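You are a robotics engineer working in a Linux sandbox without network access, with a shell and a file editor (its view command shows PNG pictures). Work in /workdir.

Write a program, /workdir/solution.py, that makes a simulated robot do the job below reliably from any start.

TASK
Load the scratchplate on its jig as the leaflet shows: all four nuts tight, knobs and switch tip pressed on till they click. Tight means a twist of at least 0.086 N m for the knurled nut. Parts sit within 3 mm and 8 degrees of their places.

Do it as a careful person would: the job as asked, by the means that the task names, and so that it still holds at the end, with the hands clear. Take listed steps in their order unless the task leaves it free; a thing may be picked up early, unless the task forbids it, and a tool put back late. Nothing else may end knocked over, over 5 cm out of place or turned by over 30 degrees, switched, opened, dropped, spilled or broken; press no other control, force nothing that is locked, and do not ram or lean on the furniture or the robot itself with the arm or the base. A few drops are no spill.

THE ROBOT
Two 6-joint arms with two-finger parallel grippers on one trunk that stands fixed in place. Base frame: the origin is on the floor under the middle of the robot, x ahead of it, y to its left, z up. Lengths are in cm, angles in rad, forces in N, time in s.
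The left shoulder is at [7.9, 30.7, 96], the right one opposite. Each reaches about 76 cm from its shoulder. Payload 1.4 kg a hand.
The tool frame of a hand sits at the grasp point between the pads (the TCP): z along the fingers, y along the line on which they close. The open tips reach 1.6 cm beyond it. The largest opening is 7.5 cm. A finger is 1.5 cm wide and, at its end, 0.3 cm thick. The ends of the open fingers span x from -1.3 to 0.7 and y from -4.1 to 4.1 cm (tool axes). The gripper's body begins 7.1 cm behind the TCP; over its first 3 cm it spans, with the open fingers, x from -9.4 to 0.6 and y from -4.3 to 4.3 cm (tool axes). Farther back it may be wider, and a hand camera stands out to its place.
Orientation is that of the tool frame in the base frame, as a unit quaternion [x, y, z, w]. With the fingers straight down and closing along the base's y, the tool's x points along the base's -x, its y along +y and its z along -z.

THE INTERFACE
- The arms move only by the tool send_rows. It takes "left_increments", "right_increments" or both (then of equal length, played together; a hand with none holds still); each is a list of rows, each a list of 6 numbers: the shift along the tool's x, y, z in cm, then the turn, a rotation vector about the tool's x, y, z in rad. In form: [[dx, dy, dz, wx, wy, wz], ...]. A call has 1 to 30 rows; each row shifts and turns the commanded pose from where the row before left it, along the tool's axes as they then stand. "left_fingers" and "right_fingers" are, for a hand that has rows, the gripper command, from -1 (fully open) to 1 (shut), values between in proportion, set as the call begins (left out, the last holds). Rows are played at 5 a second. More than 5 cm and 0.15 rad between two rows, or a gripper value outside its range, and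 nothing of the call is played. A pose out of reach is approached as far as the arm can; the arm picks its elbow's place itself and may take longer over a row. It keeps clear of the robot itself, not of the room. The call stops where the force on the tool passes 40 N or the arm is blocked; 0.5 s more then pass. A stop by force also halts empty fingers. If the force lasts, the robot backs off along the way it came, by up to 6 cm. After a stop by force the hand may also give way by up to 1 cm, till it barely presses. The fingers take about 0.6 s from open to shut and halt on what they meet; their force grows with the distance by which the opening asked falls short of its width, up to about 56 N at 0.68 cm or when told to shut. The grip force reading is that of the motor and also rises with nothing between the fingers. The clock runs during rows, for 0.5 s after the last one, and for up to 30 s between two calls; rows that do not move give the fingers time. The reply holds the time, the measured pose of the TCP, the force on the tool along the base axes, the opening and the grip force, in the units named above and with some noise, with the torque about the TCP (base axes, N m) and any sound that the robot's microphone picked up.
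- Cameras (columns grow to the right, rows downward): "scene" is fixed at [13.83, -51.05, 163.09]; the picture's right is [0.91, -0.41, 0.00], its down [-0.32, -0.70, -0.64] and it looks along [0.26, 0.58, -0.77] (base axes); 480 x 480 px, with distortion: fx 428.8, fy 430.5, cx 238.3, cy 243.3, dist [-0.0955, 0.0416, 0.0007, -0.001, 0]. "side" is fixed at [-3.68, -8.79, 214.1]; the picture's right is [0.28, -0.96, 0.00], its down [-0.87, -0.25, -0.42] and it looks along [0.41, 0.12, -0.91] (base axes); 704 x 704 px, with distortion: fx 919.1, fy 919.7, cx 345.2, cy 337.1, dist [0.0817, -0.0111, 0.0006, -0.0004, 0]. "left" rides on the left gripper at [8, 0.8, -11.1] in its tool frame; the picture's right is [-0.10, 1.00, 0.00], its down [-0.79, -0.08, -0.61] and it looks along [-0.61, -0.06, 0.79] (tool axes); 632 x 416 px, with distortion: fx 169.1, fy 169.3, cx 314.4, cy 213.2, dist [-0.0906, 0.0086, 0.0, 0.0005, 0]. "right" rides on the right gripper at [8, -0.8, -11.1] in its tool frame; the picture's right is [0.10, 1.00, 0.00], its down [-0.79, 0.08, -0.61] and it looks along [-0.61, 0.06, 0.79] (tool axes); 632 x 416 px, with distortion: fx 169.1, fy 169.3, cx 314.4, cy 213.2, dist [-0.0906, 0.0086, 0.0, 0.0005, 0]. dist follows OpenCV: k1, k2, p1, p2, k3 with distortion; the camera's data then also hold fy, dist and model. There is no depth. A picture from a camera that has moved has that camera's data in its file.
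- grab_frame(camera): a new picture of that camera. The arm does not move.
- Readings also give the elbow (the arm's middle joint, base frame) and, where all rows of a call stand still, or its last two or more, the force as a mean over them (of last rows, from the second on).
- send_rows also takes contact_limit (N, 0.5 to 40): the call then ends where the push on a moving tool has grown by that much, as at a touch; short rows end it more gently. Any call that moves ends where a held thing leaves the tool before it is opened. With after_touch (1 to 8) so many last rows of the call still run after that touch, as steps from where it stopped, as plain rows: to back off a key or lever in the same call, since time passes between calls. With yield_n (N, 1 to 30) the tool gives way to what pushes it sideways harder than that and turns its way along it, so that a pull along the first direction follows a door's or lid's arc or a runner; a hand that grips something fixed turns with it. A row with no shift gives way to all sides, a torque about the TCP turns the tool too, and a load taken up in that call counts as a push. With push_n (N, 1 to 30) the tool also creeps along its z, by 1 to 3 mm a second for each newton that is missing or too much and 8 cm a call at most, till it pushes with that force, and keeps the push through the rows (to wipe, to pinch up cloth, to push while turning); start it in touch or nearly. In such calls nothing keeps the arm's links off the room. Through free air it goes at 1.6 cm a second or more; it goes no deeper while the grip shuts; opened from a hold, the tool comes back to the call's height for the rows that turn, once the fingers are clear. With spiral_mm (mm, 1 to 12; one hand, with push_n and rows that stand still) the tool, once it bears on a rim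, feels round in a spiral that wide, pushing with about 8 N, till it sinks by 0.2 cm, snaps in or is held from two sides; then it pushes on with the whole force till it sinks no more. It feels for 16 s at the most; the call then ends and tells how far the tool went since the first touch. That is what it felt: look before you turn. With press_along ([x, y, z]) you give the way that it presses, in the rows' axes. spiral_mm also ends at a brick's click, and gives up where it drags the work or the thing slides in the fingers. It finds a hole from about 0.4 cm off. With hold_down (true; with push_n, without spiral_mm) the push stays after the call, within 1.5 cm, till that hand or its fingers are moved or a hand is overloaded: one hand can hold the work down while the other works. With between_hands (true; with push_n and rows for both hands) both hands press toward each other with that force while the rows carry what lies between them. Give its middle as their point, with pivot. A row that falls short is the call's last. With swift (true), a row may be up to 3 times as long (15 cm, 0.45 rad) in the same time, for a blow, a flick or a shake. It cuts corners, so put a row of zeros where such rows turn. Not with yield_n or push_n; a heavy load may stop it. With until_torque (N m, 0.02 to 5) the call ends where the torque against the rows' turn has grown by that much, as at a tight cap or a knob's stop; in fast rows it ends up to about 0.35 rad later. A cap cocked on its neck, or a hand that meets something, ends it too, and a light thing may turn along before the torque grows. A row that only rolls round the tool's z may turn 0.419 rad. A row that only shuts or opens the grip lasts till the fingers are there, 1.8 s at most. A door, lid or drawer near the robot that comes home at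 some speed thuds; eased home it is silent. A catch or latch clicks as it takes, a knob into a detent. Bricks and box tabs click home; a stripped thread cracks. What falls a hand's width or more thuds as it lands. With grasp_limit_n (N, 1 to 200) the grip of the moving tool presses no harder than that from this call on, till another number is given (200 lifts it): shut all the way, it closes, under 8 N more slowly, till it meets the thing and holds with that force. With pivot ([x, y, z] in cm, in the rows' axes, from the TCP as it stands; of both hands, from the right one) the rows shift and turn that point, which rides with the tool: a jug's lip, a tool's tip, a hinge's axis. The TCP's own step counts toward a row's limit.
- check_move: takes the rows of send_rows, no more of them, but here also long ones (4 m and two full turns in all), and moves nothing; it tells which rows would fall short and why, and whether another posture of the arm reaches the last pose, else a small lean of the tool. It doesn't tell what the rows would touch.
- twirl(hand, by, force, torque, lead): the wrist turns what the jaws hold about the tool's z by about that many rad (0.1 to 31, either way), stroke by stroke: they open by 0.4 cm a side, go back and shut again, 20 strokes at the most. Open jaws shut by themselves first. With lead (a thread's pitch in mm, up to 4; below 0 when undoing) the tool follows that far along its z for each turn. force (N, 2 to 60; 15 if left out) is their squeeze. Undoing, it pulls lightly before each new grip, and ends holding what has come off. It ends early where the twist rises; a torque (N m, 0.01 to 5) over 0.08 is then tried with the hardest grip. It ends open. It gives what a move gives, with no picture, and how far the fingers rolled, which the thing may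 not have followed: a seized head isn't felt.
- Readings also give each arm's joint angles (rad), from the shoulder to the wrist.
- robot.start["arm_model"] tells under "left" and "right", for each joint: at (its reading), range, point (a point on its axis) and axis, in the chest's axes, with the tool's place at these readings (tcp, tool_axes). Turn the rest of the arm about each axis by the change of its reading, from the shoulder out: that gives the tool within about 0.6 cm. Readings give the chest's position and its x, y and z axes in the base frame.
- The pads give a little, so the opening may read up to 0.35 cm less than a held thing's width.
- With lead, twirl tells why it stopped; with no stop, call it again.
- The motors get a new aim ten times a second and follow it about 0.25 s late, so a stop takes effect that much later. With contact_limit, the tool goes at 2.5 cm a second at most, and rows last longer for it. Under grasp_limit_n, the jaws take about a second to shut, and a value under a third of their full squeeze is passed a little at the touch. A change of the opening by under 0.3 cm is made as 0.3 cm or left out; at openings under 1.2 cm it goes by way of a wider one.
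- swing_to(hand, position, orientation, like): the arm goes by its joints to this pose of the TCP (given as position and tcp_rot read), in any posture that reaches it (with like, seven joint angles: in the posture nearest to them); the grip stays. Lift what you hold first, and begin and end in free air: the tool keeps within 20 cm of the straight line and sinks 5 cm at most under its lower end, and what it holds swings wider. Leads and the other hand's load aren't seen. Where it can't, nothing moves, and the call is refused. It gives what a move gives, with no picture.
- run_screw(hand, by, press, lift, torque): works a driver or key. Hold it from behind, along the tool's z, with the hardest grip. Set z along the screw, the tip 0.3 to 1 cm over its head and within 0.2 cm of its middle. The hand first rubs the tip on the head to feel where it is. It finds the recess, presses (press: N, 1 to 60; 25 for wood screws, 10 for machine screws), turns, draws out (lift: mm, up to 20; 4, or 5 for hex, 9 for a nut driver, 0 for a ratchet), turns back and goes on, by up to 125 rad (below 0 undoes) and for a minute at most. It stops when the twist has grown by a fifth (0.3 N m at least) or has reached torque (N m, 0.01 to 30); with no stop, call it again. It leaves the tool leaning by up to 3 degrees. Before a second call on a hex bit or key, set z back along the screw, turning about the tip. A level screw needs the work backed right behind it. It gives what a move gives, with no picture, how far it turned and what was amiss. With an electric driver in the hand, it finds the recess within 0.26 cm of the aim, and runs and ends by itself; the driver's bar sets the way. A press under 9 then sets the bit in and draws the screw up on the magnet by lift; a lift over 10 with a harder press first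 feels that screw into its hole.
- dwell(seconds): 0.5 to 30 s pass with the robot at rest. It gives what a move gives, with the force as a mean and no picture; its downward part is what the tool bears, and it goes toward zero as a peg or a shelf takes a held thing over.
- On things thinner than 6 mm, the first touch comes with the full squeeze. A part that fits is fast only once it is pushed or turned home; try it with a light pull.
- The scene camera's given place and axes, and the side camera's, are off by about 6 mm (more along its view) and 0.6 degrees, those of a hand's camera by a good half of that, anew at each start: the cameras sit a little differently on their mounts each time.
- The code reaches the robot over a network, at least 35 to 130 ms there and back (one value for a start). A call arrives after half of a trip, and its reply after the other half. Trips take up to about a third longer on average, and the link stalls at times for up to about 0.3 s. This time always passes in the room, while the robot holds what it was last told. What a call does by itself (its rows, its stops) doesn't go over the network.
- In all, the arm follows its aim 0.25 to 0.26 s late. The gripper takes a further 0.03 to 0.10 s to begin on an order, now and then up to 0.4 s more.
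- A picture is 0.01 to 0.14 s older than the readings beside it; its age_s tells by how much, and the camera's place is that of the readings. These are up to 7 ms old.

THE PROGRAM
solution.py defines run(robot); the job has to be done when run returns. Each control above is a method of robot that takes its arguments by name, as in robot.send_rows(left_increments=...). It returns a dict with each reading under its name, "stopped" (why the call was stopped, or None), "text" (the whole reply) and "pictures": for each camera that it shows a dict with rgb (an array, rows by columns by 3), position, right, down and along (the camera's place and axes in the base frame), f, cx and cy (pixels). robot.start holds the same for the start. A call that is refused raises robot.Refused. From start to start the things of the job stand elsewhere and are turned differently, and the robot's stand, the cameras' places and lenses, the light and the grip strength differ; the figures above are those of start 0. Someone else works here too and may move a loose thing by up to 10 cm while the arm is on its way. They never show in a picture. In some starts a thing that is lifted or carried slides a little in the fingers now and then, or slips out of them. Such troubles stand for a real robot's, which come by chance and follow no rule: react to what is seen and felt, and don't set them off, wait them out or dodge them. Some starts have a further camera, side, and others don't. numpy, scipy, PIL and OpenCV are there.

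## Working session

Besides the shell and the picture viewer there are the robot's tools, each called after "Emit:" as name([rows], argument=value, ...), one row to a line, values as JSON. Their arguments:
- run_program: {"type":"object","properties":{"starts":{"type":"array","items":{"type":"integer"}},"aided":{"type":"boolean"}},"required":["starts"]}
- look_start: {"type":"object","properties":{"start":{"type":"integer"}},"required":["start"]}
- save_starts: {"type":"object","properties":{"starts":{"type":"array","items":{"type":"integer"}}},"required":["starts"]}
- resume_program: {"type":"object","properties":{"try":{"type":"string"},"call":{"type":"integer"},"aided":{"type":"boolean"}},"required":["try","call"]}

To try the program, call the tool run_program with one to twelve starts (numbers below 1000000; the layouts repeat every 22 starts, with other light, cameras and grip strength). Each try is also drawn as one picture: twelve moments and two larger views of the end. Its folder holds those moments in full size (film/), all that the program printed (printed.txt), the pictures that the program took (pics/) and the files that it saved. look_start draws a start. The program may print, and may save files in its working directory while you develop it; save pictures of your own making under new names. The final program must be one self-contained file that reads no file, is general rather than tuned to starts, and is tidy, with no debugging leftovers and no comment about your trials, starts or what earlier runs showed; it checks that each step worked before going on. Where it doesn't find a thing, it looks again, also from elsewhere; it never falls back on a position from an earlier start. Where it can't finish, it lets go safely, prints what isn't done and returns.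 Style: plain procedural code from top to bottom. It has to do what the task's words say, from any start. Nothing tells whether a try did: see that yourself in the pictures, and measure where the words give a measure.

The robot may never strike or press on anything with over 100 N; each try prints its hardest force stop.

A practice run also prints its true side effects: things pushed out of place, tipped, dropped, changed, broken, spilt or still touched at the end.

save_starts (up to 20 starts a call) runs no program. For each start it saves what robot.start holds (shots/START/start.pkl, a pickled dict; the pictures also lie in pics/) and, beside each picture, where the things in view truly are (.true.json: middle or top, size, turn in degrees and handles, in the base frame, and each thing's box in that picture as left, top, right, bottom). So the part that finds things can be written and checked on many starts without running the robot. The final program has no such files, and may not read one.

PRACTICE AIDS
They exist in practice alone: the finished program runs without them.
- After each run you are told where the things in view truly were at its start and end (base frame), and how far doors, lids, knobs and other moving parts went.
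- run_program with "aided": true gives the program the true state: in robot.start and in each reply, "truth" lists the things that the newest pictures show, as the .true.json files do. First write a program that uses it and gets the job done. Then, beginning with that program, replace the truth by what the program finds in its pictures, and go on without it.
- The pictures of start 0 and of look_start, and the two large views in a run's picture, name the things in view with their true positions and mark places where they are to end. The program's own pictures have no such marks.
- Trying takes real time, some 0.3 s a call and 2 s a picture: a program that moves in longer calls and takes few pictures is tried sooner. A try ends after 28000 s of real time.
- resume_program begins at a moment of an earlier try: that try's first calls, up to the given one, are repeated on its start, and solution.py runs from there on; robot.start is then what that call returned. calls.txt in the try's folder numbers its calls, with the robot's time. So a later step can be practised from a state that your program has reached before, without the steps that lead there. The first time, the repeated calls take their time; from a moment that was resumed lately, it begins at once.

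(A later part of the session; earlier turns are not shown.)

```bash
cd /workdir && cat src/f_job.py src/g_fasten.py src/h_run.py
```

```text
# ------------------------------------------------------------- loose fits

# For each kind: the height of its underside when seated and when it first meets what takes it,
# and how far to turn it to and fro when it does not go in.
SEATS = {"pickup": (2.2, 2.6, 0.012), "cap": (2.47, 4.1, 0.012), "switch": (1.03, 2.6, 0.04), "pot": (2.12, 2.6, 0.06),
         "jack": (1.4, 2.6, 0.04)}
HOLE_GRID = np.stack(np.meshgrid(*[np.linspace(-0.48, 0.48, 25)] * 2, indexing="ij"), -1)


def come_over(hand, hover):
    """Carry the held part to a pose just over its place; False if it has slid in the fingers."""
    travel(hand, raised(hover, 1.1) @ inv(state[hand]["held"]["grip"]))
    if slid(hand, look(hand)):
        return False
    align(hand, hover)
    return True


def next_spot(tries, heading=0.0):
    """Where to aim for a hole, from its supposed place, after tries that missed: pairs of the aim and the spot touched.

    The place is least sure along the heading, which is the way that the camera looks."""
    chance = (1 + ((HOLE_GRID @ turn(2, heading)[:2, :2]) ** 2 / (0.11, 0.055)).sum(-1)) ** -3
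    for _, touched in tries:
        chance = chance * (1 - 0.85 * np.exp(-((HOLE_GRID - touched[:2]) ** 2).sum(-1) / 0.013))
    likeliest = HOLE_GRID.reshape(-1, 2)[np.argmax(cv2.GaussianBlur(chance, (0, 0), 1.5))]
    return likeliest - sum((touched[:2] - aim for aim, touched in tries[-4:]), np.zeros(2)) / (len(tries[-4:]) + 1.5)


def peck(hand, tool, lift, depth):
    """Lift the hand, come down at a pose and press lightly there."""
    path = [raised(state[hand]["aim"], lift + 0.12), raised(tool, lift), raised(tool, lift)] if lift else []
    path += [raised(tool, z) for z in (0.2, 0.05, -0.12, -0.12, -0.12)]
    glide(hand, path, [0] * (len(path) - 2) + [depth / 2, depth], 0.5)
    carry(hand, where(hand))


def lower(hand, target, rim, twist=0.0):
    """Bring the held part past the rim at which it may catch, down to a target; False if it does not get there."""
    part, tries = state[hand]["held"], []
    drop = rim - target[2, 3]
    on_rim, hover = raised(target, drop), raised(target, drop + 0.2)
    if not come_over(hand, hover):
        return False
    lifted = True
    for attempt in range(18):
        aim, yaw = next_spot(tries, hand_angles(state[hand]["aim"])[0]), twist * min(attempt / 3, 2) * np.sin(2.4 * attempt)
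        peck(hand, shift(*aim) @ on_rim @ turn(2, yaw) @ inv(part["grip"]), 0 if lifted else 0.35, 0.3)
        touched = part["pose"][:3, 3] - on_rim[:3, 3]
        note("    peck", aim, yaw, touched)
        entered = touched[2] < max([-0.21] + [spot[2] - 0.25 for _, spot in tries])
        tries.append((aim, touched))
        if entered:
            descend(hand, shift(*touched[:2]) @ raised(target, -0.15) @ turn(2, yaw) @ inv(part["grip"]), 0.06)
            look(hand, steady=False)
            note("  down", to_six(inv(target) @ part["pose"]), agree(), tr(part))
            if part["pose"][2, 3] < target[2, 3] + min(0.32, 0.62 * drop) and misfit(part, target)[0] < 0.5:
                return True
        lifted = entered or attempt % 6 == 5
        if lifted:
            move(hand, raised(hover, 0.2) @ inv(part["grip"]), step=0.4, rest=2)
            if slid(hand, look(hand)):
                return False
            align(hand, hover)
    return False


def insert(hand, target):
    """Lower the held part into its pocket, or a cap over its pickup, and let go."""
    part = state[hand]["held"]
    if not lower(hand, target, *SEATS[part["kind"]][1:]):
        return False
    let_go(hand)
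    part["pose"] = target
    note("  seated", tr(part))
    return True


def easiest_part(kind, target):
    """The loose part of a kind that is easiest to bring to a target. If none is known, it is looked for."""
    loose = of_kind(kind, False) or [dict(kind=kind, pose=shift(*HANDY), placed=False)]
    return max(loose, key=lambda part: plan_move(part, target)["merit"]) if len(loose) > 1 else loose[0]


def load(kind, target, put):
    """Put a part of a kind in one of its places."""
    bring(easiest_part(kind, target), target, put)


# --------------------------------------------------------------- the plate

PLATE_TOP = 3.85
BUSHING_TOPS = (4.32, 4.32, 4.32, 4.45)
HOLE_MIDDLES = np.c_[STUDS + SLOTS, np.zeros(7)]


def tilted(height):
    """The plate's pose at a height over the studs, with its far side raised so that the fingers stay clear of the caps."""
    return shift(-4.8, 0, height + 0.12) @ turn(1, -0.11) @ shift(4.8, 0, -0.12)


def held_plate(hand, steady=True):
    """Look where the held plate is; returns how well its edges fit and where its stud holes are."""
    plate, view = state[hand]["held"], look(hand, steady)
    plate["pose"], fit = fit_plate([view], plate["pose"], between_pads(view))
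    plate["grip"] = inv(view["tool"]) @ plate["pose"]
    holes = apply(plate["pose"], HOLE_MIDDLES[:4] + [0, 0, 0.12]) - HOLE_MIDDLES[:4] - [0, 0, 0.12]
    note("  plate", fit, holes.mean(0), holes[:, 2], to_six(plate["pose"])[3:], agree(), tr(plate))
    return fit, holes


def plate_is_handy(hand):
    """Whether the hand can bring the plate down, as it now lies in the fingers."""
    plate = state[hand]["held"]
    return np.isfinite(merit(hand, (tilted(4.6) @ inv(plate["grip"]))[None], plate["width"], height_maps(plate))[0])


def thread_plate(hand):
    """Lower the held plate over the shafts; False if it has slid too far in the fingers."""
    plate = state[hand]["held"]
    travel(hand, tilted(6.7) @ inv(plate["grip"]))
    for _ in range(14):
        fit, holes = held_plate(hand)
        aside, highest = np.linalg.norm(holes[:, :2], axis=1).max(), holes[:3, 2].max()
        if fit < 0.42 or not plate_is_handy(hand):
            return False
        if highest < 5.5 and aside < 0.35:
            return True
        if 6.0 < highest < 6.45 and aside < 0.11:
            descend(hand, tilted(5.1) @ inv(plate["grip"]), 0.02)
        else:
            settle(hand, raised(state[hand]["aim"], max(0, 6.2 - highest)), tilted(6.2) @ inv(plate["grip"]),
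                   step=0.5, within=0.06, tries=2)
    return False


def hook_plate(hand):
    """Peck with the threaded plate till its holes have passed the rims of the bushings."""
    plate, tries = state[hand]["held"], []
    settle(hand, tilted(4.7) @ inv(plate["grip"]), step=0.3, within=0.07, tries=2)
    held_plate(hand)
    for _ in range(24):
        aim = np.clip(next_spot(tries), -0.25, 0.25)
        tool = shift(*aim) @ tilted(4.32) @ inv(plate["grip"])
        glide(hand, [raised(state[hand]["aim"], 0.6)] * bool(tries) + [raised(tool, z) for z in (0.35, 0.35, 0.2, 0.1)]
              + [shift(0.05 * np.cos(2 * k), 0.05 * np.sin(2 * k), -0.05 * k) @ tool for k in range(7)] + [raised(tool, -0.35)], 0.0, 0.5)
        fit, holes = held_plate(hand, False)
        note("    peck", aim)
        if (holes[:, 2] < np.array(BUSHING_TOPS) - 0.13).all() or fit < 0.42 or not plate_is_handy(hand):
            return
        tries.append((aim, holes.mean(0)))


def fingertips_on(hand, point):
    """The most upright pose in which the open fingers stand on the plate to both sides of a point."""
    leans = np.arange(0.1, 0.95, 0.05)
    poses = hand_pose(point, 0.0, leans)
    return poses[np.argmax(merit(hand, raised(poses, 0.1), 4.9, height_maps(of_kind("plate")[0])) - leans)]


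def knead(hand, plate, spot, size, phase):
    """Press lightly on the plate with the fingertips, and drag it to and fro through its place in ever other directions."""
    touch = apply(plate["pose"], [*spot, 0.25])
    tool = fingertips_on(hand, [*spot, touch[2]])
    on_plate = shift(*(touch[:2] - spot)) @ tool
    travel(hand, raised(on_plate, 0.5))
    glide(hand, [raised(on_plate, 0.2), on_plate, on_plate, on_plate, tool, tool], [0, 0, 0.2, 0.3, 0.3, 0.3], 0.5)
    steps = np.arange(1, 25)
    ways, angles = size * np.sin(steps * np.pi / 4), phase + 0.14 * steps
    glide(hand, shift(ways * np.cos(angles), ways * np.sin(angles)) @ tool, 0.3 - 0.12 * np.sin(steps * np.pi / 2) ** 2, 0.5)
    note("    knead", spot, size, corner_of(where(hand))[2] - touch[2], lag(hand)[:3])
    if corner_of(where(hand))[2] < touch[2] - 0.17:
        descend(hand, raised(tool, PLATE_TOP - 0.3 - touch[2]), 0.1)
    move(hand, raised(tool, 0.7), step=0.4)


def lay_plate(hand, _):
    """Put the plate on, and work it down over the bushings and the caps with the fingertips."""
    plate, target = state[hand]["held"], shift(0, 0, POST_TOP)
    if not thread_plate(hand):
        return False
    hook_plate(hand)
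    let_go(hand)
    plate["pose"] = raised(target, 0.35)
    state["ground"] = np.maximum(state["ground"], np.float32(1.3) * state["stand"])
    for attempt in range(14):
        try:
            travel(hand, fingertips_on(hand, (-4.0, 0, 7.2)), 4.9)
            found, fit = fit_plate([look(hand)], plate["pose"], plate["pose"])
            plate["pose"] = found if fit > 0.45 else raised(target, 0.5)
            rises = apply(plate["pose"], HOLE_MIDDLES)[:, 2] - POST_TOP
            note("  laid", fit, to_six(inv(target) @ plate["pose"]), rises, tr(plate))
            if rises.max() < 0.22 and misfit(plate, target)[0] < 0.25:
                plate["pose"] = target
                return True
            spots = [(-4.5, 0), (-4.3, -4.8)] if rises[:4].max() > 0.55 and attempt % 4 < 3 else [(-2.4, 2.0), (2.5, 2.0), (-2.4, -3.6)]
            knead(hand, plate, np.array(spots[attempt % len(spots)]), (0.25, 0.4, 0.55)[attempt % 3], 1.3 * attempt)
        except Blocked:
            back_off()
    raise Trouble("the plate does not go down")


# ---------------------------------------------------- nuts, knobs and tip

SHAFT_TOPS = (5.96, 5.72, 5.72)
PITCH = 0.075
NUT_TWIST = 0.13
NUT_PRESS = 10.0
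NUT_OPENING = 2.4


def stud_at(target):
    return int(np.argmin([norm(target[:2, 3] - stud) for stud in STUDS]))


def free_arc(hand, stud, tool, maps):
    """The first and last heading of the widest clockwise arc round a stud that a tool pose about the origin can follow."""
    headings = outward(hand, stud) + np.arange(1.8, -1.81, -0.1)
    poses = flat(*stud, headings) @ tool
    elbows = inverse(hand, read_pose(hand, poses))[0][:, 2]
    free = (arm_room(hand, poses) > 0.1) & (elbows > 0.72) & (clearance(raised(poses, 0.15), NUT_OPENING + 0.3, maps) > 0)
    runs = [run for run in np.split(np.arange(len(free)), np.flatnonzero(np.diff(free)) + 1) if free[run[0]]]
    run = max(runs, key=len, default=[18])
    spare = max(0, len(run) - 25) // 2
    return headings[run[spare]], headings[run[-1 - spare]]


def nut_arc(hand, stud):
    """A tool pose about the origin for turning a nut, as upright as the reach allows, and the ends of its arc."""
    maps, options = height_maps(), []
    for lean in np.arange(0.1, 0.8, 0.05):
        tool = pad_pose(lean, PLATE_TOP + 0.02, PLATE_TOP + 0.4)
        first, last = free_arc(hand, stud, tool, maps)
        options.append((np.log(first - last + 0.01) - 2.5 * lean, tool, first, last))
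    _, tool, first, last = max(options, key=lambda option: option[0])
    if first - last < 0.3:
        raise Trouble("a nut is out of reach")
    return tool, first, last


def swing(hand, stud, tool, heading, step, wait, shake=0, depth=0.0, **options):
    """Turn the hand round a stud to a heading, by step a row and after some rows of waiting; returns how far it got.

    With a depth it presses down meanwhile, so that the part under the nut is not lifted out of its pocket."""
    arm = state[hand]
    start = heading + wrap(hand_angles(arm["aim"])[0] - heading)
    headings = np.r_[[start] * wait, np.linspace(start, heading, int(abs(heading - start) / step) + 2)[1:]]
    poses = flat(*stud, headings) @ tool
    reads = list(pressing(hand, commands(hand, poses), depth * (np.arange(len(poses)) >= wait)))
    if step < 0.15:
        reads = fine_steps(hand, arm["command"], reads)
    arm["aim"] = poses[-1]
    play(hand, reads + (shaken(hand, reads[-1], shake, 0.6) if shake else []), swift=step > 0.15, **options)
    return abs(wrap(hand_angles(arm["aim"])[0] - start))


def has_nut(hand):
    return abs(reading(hand, "gripper_width") - 1.48) < 0.2


def run_down(hand, stud, tool, first, last, height):
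    """Run a nut nearly down from a height, in quick strokes with a light grip; False if the fingers keep missing it."""
    misses, depth = 0, NUT_PRESS * give(hand, measured(hand))[1]
    note("    depth", depth)
    while height > PLATE_TOP + 0.05 and misses < 3:
        level = raised(tool, max(0.08, height - PLATE_TOP - 0.2))
        angle = swing(hand, stud, level, last, 0.3, 1, depth=depth, opening=1.25, grasp_limit_n=200)
        misses = 0 if has_nut(hand) else misses + 1
        height -= has_nut(hand) * angle * PITCH / (2 * np.pi)
        swing(hand, stud, level, first, 0.3, 1, 3, opening=NUT_OPENING)
        learn(hand, 0.4)
    return misses < 3


def tighten(hand, stud, tool, first, last, firm):
    """Turn a nut on with a hard grip. firm counts how often the twist has passed what is asked for; two is enough."""
    misses = 0
    for _ in range(20):
        swing(hand, stud, tool, max(last, first - (0.5 if firm else 1.0)), 0.14, 4, depth=0.3,
              opening=0, grasp_limit_n=50, until_torque=NUT_TWIST)
        resists = "torque" in (state["reply"]["stopped"] or "") or reading(hand, "wrist_torque")[2] > NUT_TWIST + 0.1
        firm, misses = (firm + resists, 0) if has_nut(hand) else (firm, misses + 1)
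        note("    tighten", abs(wrap(hand_angles(state[hand]["aim"])[0] - first)), resists, reading(hand, "gripper_width"), reading(hand, "wrist_torque")[2], lag(hand)[:3])
        if firm > 1 or misses > 1:
            break
        swing(hand, stud, raised(tool, 0.04), first, 0.28, 3, 4, opening=NUT_OPENING, grasp_limit_n=200)
        note("    back", lag(hand)[:3], state[hand]["lead"][:3])
        if norm(lag(hand)[:3]) > 0.45:
            break
        learn(hand, 0.3)
    fingers(hand, NUT_OPENING, rows=4)
    return firm


def nut_height(hand, nut, stud):
    """How high on its stud the nut is seen, and how well its edges fit there."""
    view = look(hand)
    pose, fit = max((search_pose([view], SHAPES["nut"], nudges(shift(*stud, z), 0.05, 3), surroundings(nut))
                     for z in np.arange(PLATE_TOP - 0.1, 4.6, 0.05)), key=lambda found: found[1])
    note("  nut at", pose[2, 3], fit, agree(), tr(nut))
    return pose[2, 3], fit


def set_on_bushing(hand, target):
    """Bring the held nut down on its bushing, over the shaft where there is one."""
    index = stud_at(target)
    if index < len(SHAFT_TOPS):
        return lower(hand, target, SHAFT_TOPS[index])
    if not come_over(hand, raised(target, 0.35)):
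        return False
    return descend(hand, raised(target, -0.15) @ inv(state[hand]["held"]["grip"]), 0.02)


def screw_on(hand, target):
    """Set the held nut on its bushing, start it, run it down and tighten it."""
    nut, index = state[hand]["held"], stud_at(target)
    stud, top = STUDS[index], BUSHING_TOPS[index]
    tool = inv(nut["grip"])
    tool = turn(2, -hand_angles(tool)[0]) @ shift(0, 0, top) @ tool
    first, last = free_arc(hand, stud, tool, height_maps(nut))
    if first > last:
        target = flat(*stud, yaw_of(turn(2, first) @ tool @ nut["grip"]), top)
    if not set_on_bushing(hand, target):
        return False
    if first > last:
        swing(hand, stud, raised(tool, -0.15), last, 0.12, 0)
    let_go(hand)
    nut["pose"], height, firm = target, PLATE_TOP + 0.92 * (top - PLATE_TOP), 0
    for _ in range(6):
        try:
            tool, first, last = nut_arc(hand, stud)
            note("  arc", hand_angles(tool), first, last)
            start = flat(*stud, first) @ tool
            travel(hand, raised(start, 1.6), NUT_OPENING)
            look(hand)
            settle(hand, raised(start, 0.3), within=0.08)
            if run_down(hand, stud, tool, first, last, height):
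                firm = tighten(hand, stud, tool, first, last, firm)
            move(hand, raised(state[hand]["aim"], 1.6), step=0.6, rest=2)
        except Blocked:
            fingers(hand, NUT_OPENING)
            back_off()
            continue
        height, fit = nut_height(hand, nut, stud)
        if firm > 1:
            nut["pose"] = shift(*stud, PLATE_TOP)
            return True
        if fit < 0.2:
            state["parts"] = [part for part in state["parts"] if part is not nut]
            return False
    raise Trouble("a nut does not get tight")


def clicked():
    return any("snap" in sound or "click" in sound for sound in state["heard"])


def press_on(hand, target):
    """Put the held knob or tip on its shaft and press, harder and harder, till it clicks."""
    part, state["heard"] = state[hand]["held"], []
    if not lower(hand, target, SHAFT_TOPS[stud_at(target)]) and not clicked():
        return False
    start, rise = where(hand), give(hand, measured(hand))[1]
    for force in range(5, 36, 3):
        carry(hand, where(hand))
        if clicked() or misfit(part, target)[0] > 0.7:
            break
        glide(hand, [raised(start, corner_of(where(hand))[2] - corner_of(start)[2])] * 2, force * rise, 0.4)
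        note("    press", force, where(hand)[:3, 3] - start[:3, 3], part["pose"][2, 3], reading(hand, "ft_force"))
    if not clicked():
        move(hand, where(hand), raised(where(hand), 2.0), step=0.5)
        return False
    let_go(hand)
    part["pose"] = raised(target, -0.1)
    note("  pressed on", tr(part))
    return True


# ----------------------------------------------------------------- the job

# The leaflet's steps in their order: the kind of part, the pose to bring it to, and how it is fitted there.
STEPS = ([(kind, shift(*slot, SEATS[kind][0]), insert) for kind in ("pickup", "cap") for slot in SLOTS]
         + [(kind, shift(*STUDS[k], SEATS[kind][0]), insert) for kind, k in (("pot", 1), ("pot", 2), ("jack", 3), ("switch", 0))]
         + [("plate", tilted(4.1), lay_plate)]
         + [("nut", shift(*stud, top), screw_on) for stud, top in zip(STUDS, BUSHING_TOPS)]
         + [(kind, shift(*STUDS[k], height), press_on) for kind, k, height in (("tip", 0, 5.5), ("knob", 1, 4.6), ("knob", 2, 4.6))])


def withdraw():
    """Put down what is still held, and take both arms away."""
    for hand in SIDE:
        for action in ([put_aside] if state[hand]["held"] else []) + [park]:
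            try:
                action(hand)
            except (Trouble, state["robot"].Refused):
                if state[hand]["held"]:
                    fingers(hand, state[hand]["held"]["width"] + 1.0)
                    state[hand]["held"] = None
                back_off()


def run(robot):
    begin(robot)
    done = 0
    try:
        survey()
        for step in STEPS:
            load(*step)
            done += 1
            checkpoint(step[0])
        print("The scratchplate is loaded.")
    except (Trouble, robot.Refused) as trouble:
        print("Stopped because %s. Not done: %s." % (trouble, ", ".join(step[0] for step in STEPS[done:])))
    withdraw()
```

```bash
cd /workdir && grep -n "^sw" runs/040_start204/out.txt | head -60; ls runs/040_start204 | head; cat final.sh build.sh
```

```text
calls.txt
film
film.png
out.txt
pics
printed.txt
solution.py
state.pkl
views.pks
#!/bin/bash
cd /workdir; cat src/[a-y]_*.py | grep -v '^ *note(\|^ *checkpoint(' > solution.py; python3 -m py_compile solution.py; python3 dev/lint.py
#!/bin/bash
cd /workdir; cat src/[a-y]_*.py dev/hooks.py "$@" > solution.py; python3 -m py_compile solution.py
```

```bash
cd /workdir && grep -n "sw " runs/040_start204/out.txt | head -70 | cut -c1-190; cat dev/hooks.py
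```

```text
12:[522 1078s]     sw -1.33 -1.32 [0.094 0.213 0.172] 1.48 [-6.5, 0.4, -1.5] 0.04 [('pot', 2.1, -93.0, 0), ('tor', 3.6, -90.0, 0), ('knu', 4.3, -166.0, 0)]
15:[532 1098s]     sw -1.33 -1.33 [ 0.265  0.363 -0.196] 1.46 [-6.6, 1.3, 9.8] 0.03 [('pot', 2.1, -93.0, 0), ('tor', 3.6, -90.0, 0), ('knu', 4.2, 70.0, 0)]
16:[534 1101s]     sw 0.77 0.78 [ 0.052 -0.096  0.186] 2.46 [-6.0, 1.8, 0.4] 0.01 [('pot', 2.1, -93.0, 0), ('tor', 3.6, -90.0, 0), ('knu', 4.3, 70.0, 0)]
17:[536 1103s]     sw -1.33 -1.33 [ 0.42   0.432 -0.082] 1.46 [-7.0, 1.0, 10.7] 0.11 [('pot', 2.1, -93.0, 0), ('tor', 3.6, -90.0, 0), ('knu', 4.2, -40.0, 0)]
18:[538 1107s]     sw 0.77 0.77 [-0.008  0.028 -0.067] 2.46 [5.2, -1.0, 0.1] -0.03 [('pot', 2.1, -93.0, 0), ('tor', 3.6, -90.0, 0), ('knu', 4.2, -40.0, 0)]
19:[540 1109s]     sw -1.33 -1.33 [0.511 0.645 0.242] 1.46 [-2.4, 0.9, 13.1] 0.12 [('pot', 2.1, -93.0, 0), ('tor', 3.6, -90.0, 0), ('knu', 4.2, -150.0, 0)]
20:[542 1113s]     sw 0.77 0.78 [-0.006 -0.024 -0.035] 2.46 [-3.1, 1.7, -0.4] -0.03 [('pot', 2.1, -93.0, 0), ('tor', 3.6, -90.0, 0), ('knu', 4.2, -150.0, 0)]
21:[544 1115s]     sw -1.33 -1.33 [0.463 0.487 0.063] 1.46 [-5.0, 0.6, 11.2] 0.1 [('pot', 2.1, -93.0, 0), ('tor', 3.6, -90.0, 0), ('knu', 4.2, 101.0, 0)]
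22:[546 1119s]     sw 0.77 0.78 [ 0.028 -0.13   0.137] 2.46 [-1.6, 1.1, 1.4] -0.05 [('pot', 2.1, -93.0, 0), ('tor', 3.6, -90.0, 0), ('knu', 4.2, 102.0, 0)]
23:[548 1121s]     sw -1.33 -1.33 [0.442 0.441 0.042] 1.46 [-4.4, 0.0, 11.3] 0.1 [('pot', 2.1, -93.0, 0), ('tor', 3.6, -90.0, 0), ('knu', 4.1, -4.0, 0)]
24:[550 1124s]     sw 0.77 0.78 [ 0.038 -0.015  0.008] 2.46 [-6.4, 2.4, 0.0] -0.02 [('pot', 2.1, -93.0, 0), ('tor', 3.6, -90.0, 0), ('knu', 4.2, -4.0, 0)]
25:[552 1127s]     sw -1.33 -1.33 [0.441 0.431 0.017] 1.46 [-4.4, 0.1, 12.0] 0.07 [('pot', 2.1, -93.0, 0), ('tor', 3.6, -90.0, 0), ('knu', 4.1, -114.0, 0)]
26:[554 1131s]     sw 0.77 0.78 [ 0.048 -0.067  0.064] 2.46 [-4.8, 2.1, -0.7] -0.02 [('pot', 2.1, -92.0, 0), ('tor', 3.6, -90.0, 0), ('knu', 4.1, -113.0, 0)]
27:[556 1133s]     sw -1.33 -1.33 [ 0.443  0.39  -0.025] 1.46 [-4.8, 0.1, 10.5] 0.09 [('pot', 2.1, -93.0, 0), ('tor', 3.6, -90.0, 0), ('knu', 4.1, 137.0, 0)]
28:[558 1137s]     sw 0.77 0.78 [ 0.12  -0.16   0.213] 2.46 [-8.0, 2.4, 0.8] 0.0 [('pot', 2.1, -93.0, 0), ('tor', 3.6, -90.0, 0), ('knu', 4.1, 137.0, 0)]
29:[560 1140s]     sw -1.33 -1.32 [ 0.315  0.12  -0.344] 1.46 [-7.1, -0.1, 6.7] 0.09 [('pot', 2.1, -93.0, 0), ('tor', 3.6, -90.0, 0), ('knu', 4.1, 31.0, 0)]
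30:[562 1143s]     sw 0.77 0.78 [ 0.017  0.005 -0.06 ] 2.46 [8.5, -1.7, 1.8] 0.01 [('pot', 2.1, -93.0, 0), ('tor', 3.6, -90.0, 0), ('knu', 4.1, 31.0, 0)]
31:[564 1146s]     sw -1.33 -1.34 [0.497 0.431 0.053] 1.46 [-4.2, -0.3, 11.6] 0.08 [('pot', 2.1, -92.0, 0), ('tor', 3.6, -90.0, 0), ('knu', 4.0, -76.0, 0)]
32:[566 1149s]     sw 0.77 0.78 [-0.056 -0.033  0.039] 2.46 [2.5, -1.0, 0.7] 0.04 [('pot', 2.1, -92.0, 0), ('tor', 3.6, -90.0, 0), ('knu', 4.1, -76.0, 0)]
33:[568 1152s]     sw -1.33 -1.33 [ 0.345  0.272 -0.097] 1.46 [-6.7, -0.1, 9.7] 0.08 [('pot', 2.1, -93.0, 0), ('tor', 3.6, -90.0, 0), ('knu', 4.0, 175.0, 0)]
34:[570 1155s]     sw 0.77 0.77 [-0.017 -0.03  -0.02 ] 2.46 [-10.9, 4.9, 0.2] -0.02 [('pot', 2.1, -93.0, 0), ('tor', 3.6, -90.0, 0), ('knu', 4.0, 175.0, 0)]
35:[572 1158s]     sw -1.33 -1.33 [0.494 0.373 0.038] 1.46 [-4.5, 1.2, 11.0] 0.08 [('pot', 2.1, -93.0, 0), ('tor', 3.6, -90.0, 0), ('knu', 4.0, 67.0, 0)]
36:[574 1161s]     sw 0.77 0.78 [ 0.076 -0.076  0.082] 2.46 [-7.6, 2.6, 0.0] 0.01 [('pot', 2.1, -93.0, 0), ('tor', 3.6, -90.0, 0), ('knu', 4.0, 67.0, 0)]
37:[576 1163s]     sw -1.33 -1.33 [ 0.44   0.319 -0.1  ] 1.46 [-4.5, 0.8, 11.9] 0.09 [('pot', 2.1, -93.0, 0), ('tor', 3.6, -90.0, 0), ('knu', 4.0, -42.0, 0)]
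38:[578 1167s]     sw 0.77 0.77 [-0.041  0.015 -0.014] 2.46 [3.0, -1.7, 0.5] 0.02 [('pot', 2.1, -93.0, 0), ('tor', 3.6, -90.0, 0), ('knu', 4.0, -42.0, 0)]
39:[580 1170s]     sw -1.33 -1.33 [ 0.324  0.036 -0.35 ] 1.48 [-7.3, 1.4, 9.1] 0.06 [('pot', 2.1, -93.0, 0), ('tor', 3.6, -90.0, 0), ('knu', 4.0, -158.0, 0)]
40:[582 1173s]     sw 0.77 0.78 [ 0.015 -0.102  0.061] 2.38 [3.5, -1.4, 0.7] -0.01 [('pot', 2.1, -93.0, 0), ('tor', 3.6, -90.0, 0), ('knu', 4.0, -158.0, 0)]
41:[584 1176s]     sw -1.33 -1.32 [0.438 0.312 0.002] 1.5 [-5.4, 0.8, 9.6] 0.11 [('pot', 2.1, -93.0, 0), ('tor', 3.6, -90.0, 0), ('knu', 3.9, 81.0, 0)]
42:[586 1179s]     sw 0.77 0.77 [ 0.03   0.052 -0.082] 2.4 [6.2, -2.6, 1.9] 0.03 [('pot', 2.1, -93.0, 0), ('tor', 3.6, -90.0, 0), ('knu', 3.9, 82.0, 0)]
43:[588 1182s]     sw -1.33 -1.33 [0.446 0.381 0.067] 1.46 [-3.9, -0.2, 11.3] 0.08 [('pot', 2.1, -90.0, 0), ('tor', 3.6, -90.0, 0), ('knu', 3.9, -38.0, 0)]
44:[590 1185s]     sw 0.77 0.77 [0.06  0.001 0.052] 2.36 [-4.6, 1.9, -0.2] -0.01 [('pot', 2.1, -90.0, 0), ('tor', 3.6, -90.0, 0), ('knu', 3.9, -38.0, 0)]
45:[592 1188s]     sw -1.33 -1.33 [ 0.366  0.139 -0.23 ] 1.46 [-2.0, -1.7, 7.7] 0.07 [('pot', 2.1, -91.0, 0), ('tor', 3.6, -90.0, 0), ('knu', 3.9, -149.0, 0)]
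46:[594 1191s]     sw 0.77 0.77 [-0.01  -0.003  0.058] 2.44 [1.1, 0.5, 1.3] -0.05 [('pot', 2.1, -91.0, 0), ('tor', 3.6, -90.0, 0), ('knu', 3.9, -149.0, 0)]
47:[596 1196s]     sw -0.23 -0.22 [-0.062  0.072 -0.115] 1.44 [-8.6, 2.4, 0.8] 0.05 [('pot', 2.1, -88.0, 0), ('tor', 3.6, -90.0, 0), ('knu', 3.9, 163.0, 0)]
49:[598 1199s]     sw 0.77 0.77 [ 0.019  0.042 -0.011] 2.44 [4.1, -1.3, 0.3] 0.01 [('pot', 2.1, -88.0, 0), ('tor', 3.6, -90.0, 0), ('knu', 3.9, 163.0, 0)]
51:[600 1204s]     sw -0.23 -0.22 [ 0.038  0.022 -0.121] 1.44 [-7.4, 1.8, 2.9] 0.04 [('pot', 2.1, -92.0, 0), ('tor', 3.6, -90.0, 0), ('knu', 3.9, 104.0, 0)]
53:[602 1207s]     sw 0.77 0.78 [ 0.011 -0.001 -0.004] 2.44 [-2.4, 1.5, 0.0] 0.0 [('pot', 2.1, -92.0, 0), ('tor', 3.6, -90.0, 0), ('knu', 3.9, 104.0, 0)]
55:[604 1212s]     sw -0.23 -0.22 [ 0.015  0.1   -0.068] 1.42 [-3.3, -0.6, 1.6] 0.06 [('pot', 2.1, -88.0, 0), ('tor', 3.6, -90.0, 0), ('knu', 3.8, 56.0, 0)]
57:[606 1215s]     sw 0.77 0.77 [ 0.019  0.027 -0.017] 2.42 [6.5, -2.0, 1.0] -0.04 [('pot', 2.1, -88.0, 0), ('tor', 3.6, -90.0, 0), ('knu', 3.9, 56.0, 0)]
59:[608 1220s]     sw -0.23 -0.22 [ 0.066  0.04  -0.068] 1.46 [-9.5, 2.6, 2.2] 0.04 [('pot', 2.1, -92.0, 0), ('tor', 3.6, -90.0, 0), ('knu', 3.8, -1.0, 0)]
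61:[610 1223s]     sw 0.77 0.78 [ 0.028  0.012 -0.019] 2.46 [-0.4, -0.4, 0.0] 0.0 [('pot', 2.1, -92.0, 0), ('tor', 3.6, -90.0, 0), ('knu', 3.8, -1.0, 0)]
63:[612 1229s]     sw -0.23 -0.21 [ 0.035  0.104 -0.113] 1.42 [-10.4, 2.4, 1.9] 0.15 [('pot', 2.1, -92.0, 0), ('tor', 3.6, -90.0, 0), ('knu', 3.8, -50.0, 0)]
65:[614 1232s]     sw 0.77 0.77 [-0.022 -0.018  0.028] 2.42 [-4.4, 1.0, 0.7] 0.0 [('pot', 2.1, -92.0, 0), ('tor', 3.6, -90.0, 0), ('knu', 3.8, -50.0, 0)]
68:[616 1236s]     sw -0.23 0.37 [ 0.081  0.101 -0.022] 1.46 [-3.6, 0.3, -0.3] -0.06 [('pot', 2.1, -91.0, 0), ('tor', 3.6, -90.0, 0), ('knu', 3.8, -73.0, 0)]
70:[618 1238s]     sw 0.77 0.78 [-0.089  0.051 -0.046] 2.46 [6.4, -2.3, 1.7] -0.01 [('pot', 2.1, -91.0, 0), ('tor', 3.6, -90.0, 0), ('knu', 3.8, -73.0, 0)]
72:[620 1241s]     sw 0.27 0.3 [-0.107  0.156 -0.051] 1.42 [4.9, -2.4, 4.2] 0.25 [('pot', 2.1, -92.0, 0), ('tor', 3.6, -90.0, 0), ('knu', 3.8, -90.0, 0)]
83:[641 1280s]     sw -1.2 -1.2 [0.051 0.193 0.009] 1.5 [-12.3, 1.0, -1.1] 0.07 [('out', 1.5, -93.0, 1), ('tor', 3.6, -90.0, 0), ('knu', 4.4, -160.0, 1)]
86:[650 1297s]     sw -1.2 -1.21 [ 0.348  0.086 -0.51 ] 1.46 [8.5, -1.8, 6.6] -0.04 [('out', 1.4, -93.0, 1), ('tor', 3.6, -90.0, 0), ('knu', 4.2, 110.0, 1)]
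87:[652 1300s]     sw 0.6 0.6 [ 0.098 -0.071  0.107] 2.46 [-11.7, 5.3, 0.9] -0.02 [('out', 1.4, -92.0, 0), ('tor', 3.6, -90.0, 0), ('knu', 4.3, 110.0, 0)]
88:[654 1303s]     sw -1.2 -1.21 [ 0.521  0.39  -0.173] 1.46 [-4.9, 1.3, 9.6] 0.08 [('out', 1.4, -92.0, 0), ('tor', 3.6, -90.0, 0), ('knu', 4.2, 5.0, 0)]
89:[656 1306s]     sw 0.6 0.6 [ 0.112  0.039 -0.062] 2.46 [-8.6, 4.4, -0.5] 0.03 [('out', 1.4, -92.0, 0), ('tor', 3.6, -90.0, 0), ('knu', 4.2, 5.0, 0)]
90:[658 1308s]     sw -1.2 -1.21 [ 0.477  0.258 -0.274] 1.46 [-7.7, 1.4, 7.0] 0.1 [('out', 1.4, -93.0, 1), ('tor', 3.6, -90.0, 0), ('knu', 4.2, -103.0, 1)]
91:[660 1312s]     sw 0.6 0.6 [ 0.019  0.08  -0.123] 2.46 [-8.0, 3.9, 0.1] -0.01 [('out', 1.4, -93.0, 0), ('tor', 3.6, -90.0, 0), ('knu', 4.2, -103.0, 0)]
92:[662 1314s]     sw -1.2 -1.21 [ 0.366  0.125 -0.344] 1.46 [-6.2, 1.3, 7.0] 0.1 [('out', 1.4, -92.0, 0), ('tor', 3.6, -90.0, 0), ('knu', 4.2, 151.0, 1)]
93:[664 1317s]     sw 0.6 0.6 [ 0.049  0.06  -0.023] 2.46 [-6.3, 2.9, -0.6] 0.03 [('out', 1.4, -92.0, 0), ('tor', 3.6, -90.0, 0), ('knu', 4.2, 151.0, 0)]
94:[666 1320s]     sw -1.2 -1.21 [ 0.44   0.241 -0.243] 1.46 [-8.2, 2.1, 8.4] 0.06 [('out', 1.4, -93.0, 1), ('tor', 3.6, -90.0, 0), ('knu', 4.1, 41.0, 1)]
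95:[668 1323s]     sw 0.6 0.6 [ 0.074  0.018 -0.057] 2.46 [-7.3, 4.2, 0.4] 0.02 [('out', 1.4, -93.0, 0), ('tor', 3.6, -90.0, 0), ('knu', 4.2, 41.0, 0)]
96:[670 1325s]     sw -1.2 -1.21 [ 0.452  0.194 -0.274] 1.46 [-5.5, 0.9, 5.3] 0.08 [('out', 1.4, -92.0, 0), ('tor', 3.6, -90.0, 0), ('knu', 4.1, -66.0, 1)]
97:[672 1328s]     sw 0.6 0.6 [-0.053  0.086 -0.164] 2.46 [5.4, -2.7, 0.9] 0.01 [('out', 1.4, -92.0, 0), ('tor', 3.6, -90.0, 0), ('knu', 4.1, -66.0, 0)]
98:[674 1331s]     sw -1.2 -1.2 [ 0.312 -0.025 -0.484] 1.46 [-7.0, 3.0, 7.6] 0.05 [('out', 1.4, -92.0, 0), ('tor', 3.6, -90.0, 0), ('knu', 4.1, -171.0, 1)]
99:[676 1334s]     sw 0.6 0.59 [-0.031  0.045 -0.069] 2.46 [-12.1, 5.4, 0.7] -0.02 [('out', 1.4, -92.0, 0), ('tor', 3.6, -90.0, 0), ('knu', 4.1, -171.0, 0)]
100:[678 1336s]     sw -1.2 -1.21 [ 0.38   0.092 -0.465] 1.48 [-5.9, 0.8, 8.3] 0.05 [('out', 1.4, -92.0, 1), ('tor', 3.6, -90.0, 0), ('knu', 4.1, 82.0, 1)]
101:[680 1340s]     sw 0.6 0.6 [-0.077  0.    -0.087] 2.38 [-4.6, 2.6, 0.2] -0.02 [('out', 1.4, -92.0, 0), ('tor', 3.6, -90.0, 0), ('knu', 4.1, 82.0, 0)]
102:[682 1342s]     sw -1.2 -1.2 [ 0.395  0.151 -0.235] 1.48 [-6.7, 1.4, 6.9] 0.11 [('out', 1.4, -92.0, 1), ('tor', 3.6, -90.0, 0), ('knu', 4.1, -21.0, 1)]
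103:[684 1346s]     sw 0.6 0.6 [ 0.055 -0.038  0.016] 2.38 [-1.2, 1.3, 0.6] 0.01 [('out', 1.4, -92.0, 0), ('tor', 3.6, -90.0, 0), ('knu', 4.1, -21.0, 0)]
104:[686 1348s]     sw -1.2 -1.21 [ 0.469  0.215 -0.186] 1.5 [-6.0, 1.3, 8.1] 0.1 [('out', 1.4, -92.0, 1), ('tor', 3.6, -90.0, 0), ('knu', 4.0, -123.0, 1)]
105:[688 1351s]     sw 0.6 0.6 [ 0.041  0.112 -0.002] 2.4 [-6.7, 2.9, -0.1] 0.01 [('out', 1.4, -92.0, 0), ('tor', 3.6, -90.0, 0), ('knu', 4.1, -124.0, 0)]
106:[690 1354s]     sw -1.2 -1.21 [0.639 0.378 0.01 ] 1.46 [-2.8, 0.1, 11.3] 0.07 [('out', 1.4, -93.0, 0), ('tor', 3.6, -90.0, 0), ('knu', 4.0, 145.0, 0)]
107:[692 1357s]     sw 0.6 0.6 [ 0.081 -0.005  0.103] 2.46 [7.2, -2.6, 1.1] -0.04 [('out', 1.4, -93.0, 0), ('tor', 3.6, -90.0, 0), ('knu', 4.0, 145.0, 0)]
108:[694 1359s]     sw -1.2 -1.2 [ 0.487  0.201 -0.177] 1.46 [-4.6, 0.6, 9.8] 0.09 [('out', 1.4, -92.0, 0), ('tor', 3.6, -90.0, 0), ('knu', 4.0, 41.0, 0)]


import pickle as _pk, time as _time
LIMIT=[3300,620];_LOG=open('views.pks','wb');cv2.setNumThreads(1);_OUT=open('out.txt','w');_T0=_time.time();_CALLS=[0]
np.set_printoptions(precision=3,suppress=True,linewidth=200)
def note(*w):
    print(f"[{_CALLS[0]} {state['reply']['time_s']:.0f}s]",*[round(x,3) if isinstance(x,float) else x for x in w],file=_OUT,flush=True)
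class _Spy:
    def __init__(s,r): s.r=r;s.start=r.start;s.Refused=r.Refused
    def __getattr__(s,n):
        f=getattr(s.r,n)
        def g(**k):
            x=f(**k);_CALLS[0]+=1
            if x.get('time_s',0)>LIMIT[0] or x.get('time_s',0)>state.get('ck_t',0)+LIMIT[1]: raise RuntimeError('dev time limit')
            if n!='grab_frame':
                L=[l for l in x['text'].split('\n') if not l.startswith(('time_s','left_','right_','chest','left joints','right joints','stops so far'))]
                if L and n!='check_move': note('  TEXT',n,' | '.join(L)[:600])
            if 'truth' in x and x['truth']: state['truth']=x['truth']
            return x
        return g
_look0=look
def look(*a,**k):
    v=_look0(*a,**k);v['call']=_CALLS[0];v['mount']=state[v['hand']]['mount'];v['bench']=state['bench'];v['truth']=state.get('truth')
    _pk.dump(dict({k:x for k,x in v.items() if k not in('soft','tones','grain','tints','solids')},parts=[dict(p,views=[]) for p in state['parts']],held=[p is state[v['hand']]['held'] for p in state['parts']]),_LOG);_LOG.flush();return v
def save():
    for p in state['parts']: p['views']=[]
    _pk.dump({k:v for k,v in state.items() if k not in('robot',)},open('state.pkl','wb'))
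    import resource;note('real',_time.time()-_T0,'cpu',_time.process_time(),'rss',resource.getrusage(0).ru_maxrss//1024)
def truth(name):
    return [inv(state['bench'])@flat(t['centre'][0],t['centre'][1],rad(t['yaw']),74) for t in state['robot'].start['truth'] if name in t['name']]
main=run
def run(robot):
    import traceback
    try: main(_Spy(robot))
    except Exception: print(traceback.format_exc()[-150:]);note(traceback.format_exc())
    save()
def tr(part):
    kind=part['kind'];T=[t for t in state.get('truth',[]) if {'pickup':'coil','pot':'potent','tip':'tip','switch':'toggle'}.get(kind,kind) in t['name']]
    if not T: return None
    n=[t['centre'] for t in state['robot'].start['truth'] if 'nut' in t['name']]
    B=state['bench']
    if abs(yaw_of(B))<0.1 and len(n)==4: B=shift(n[0][0]+20.7,max(c[1] for c in n)+19.4,74)
    t=min(T,key=lambda t:norm(apply(inv(B),t['centre'])[:2]-part['pose'][:2,3]))
    return 'T',apply(inv(B),t['centre'])[:2].round(2).tolist(),t['yaw'],t['tilt'],np.round(np.array(t['foot_top_z'])-74,2).tolist()
def checkpoint(w=''):
    state['ck_t']=state['reply']['time_s']
    _pk.dump(dict({k:v for k,v in state.items() if k not in('robot','reply')},parts=[dict(p,views=[]) for p in state['parts']]),open('ck%d.pkl'%_CALLS[0],'wb'));note('CK',w,state['left']['lead'])
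def resume(robot,path,call):
    state.clear();state.update(_pk.load(open('/workdir/runs/'+path,'rb')));state.update(robot=robot,reply=robot.start,ck_t=robot.start['time_s']);_CALLS[0]=call
    for h in SIDE: state[h].setdefault('doubt',9.0);state[h].setdefault('barred',[]);state[h].setdefault('practised',bool(state[h]['sights']))
    for p in state['parts']: p.setdefault('views',[])
_track0=track_jig;_AG=[None]
def track_jig(*a,**k):
    r=_track0(*a,**k);_AG[0]=r[2:];return r
def agree(): return _AG[0]
```

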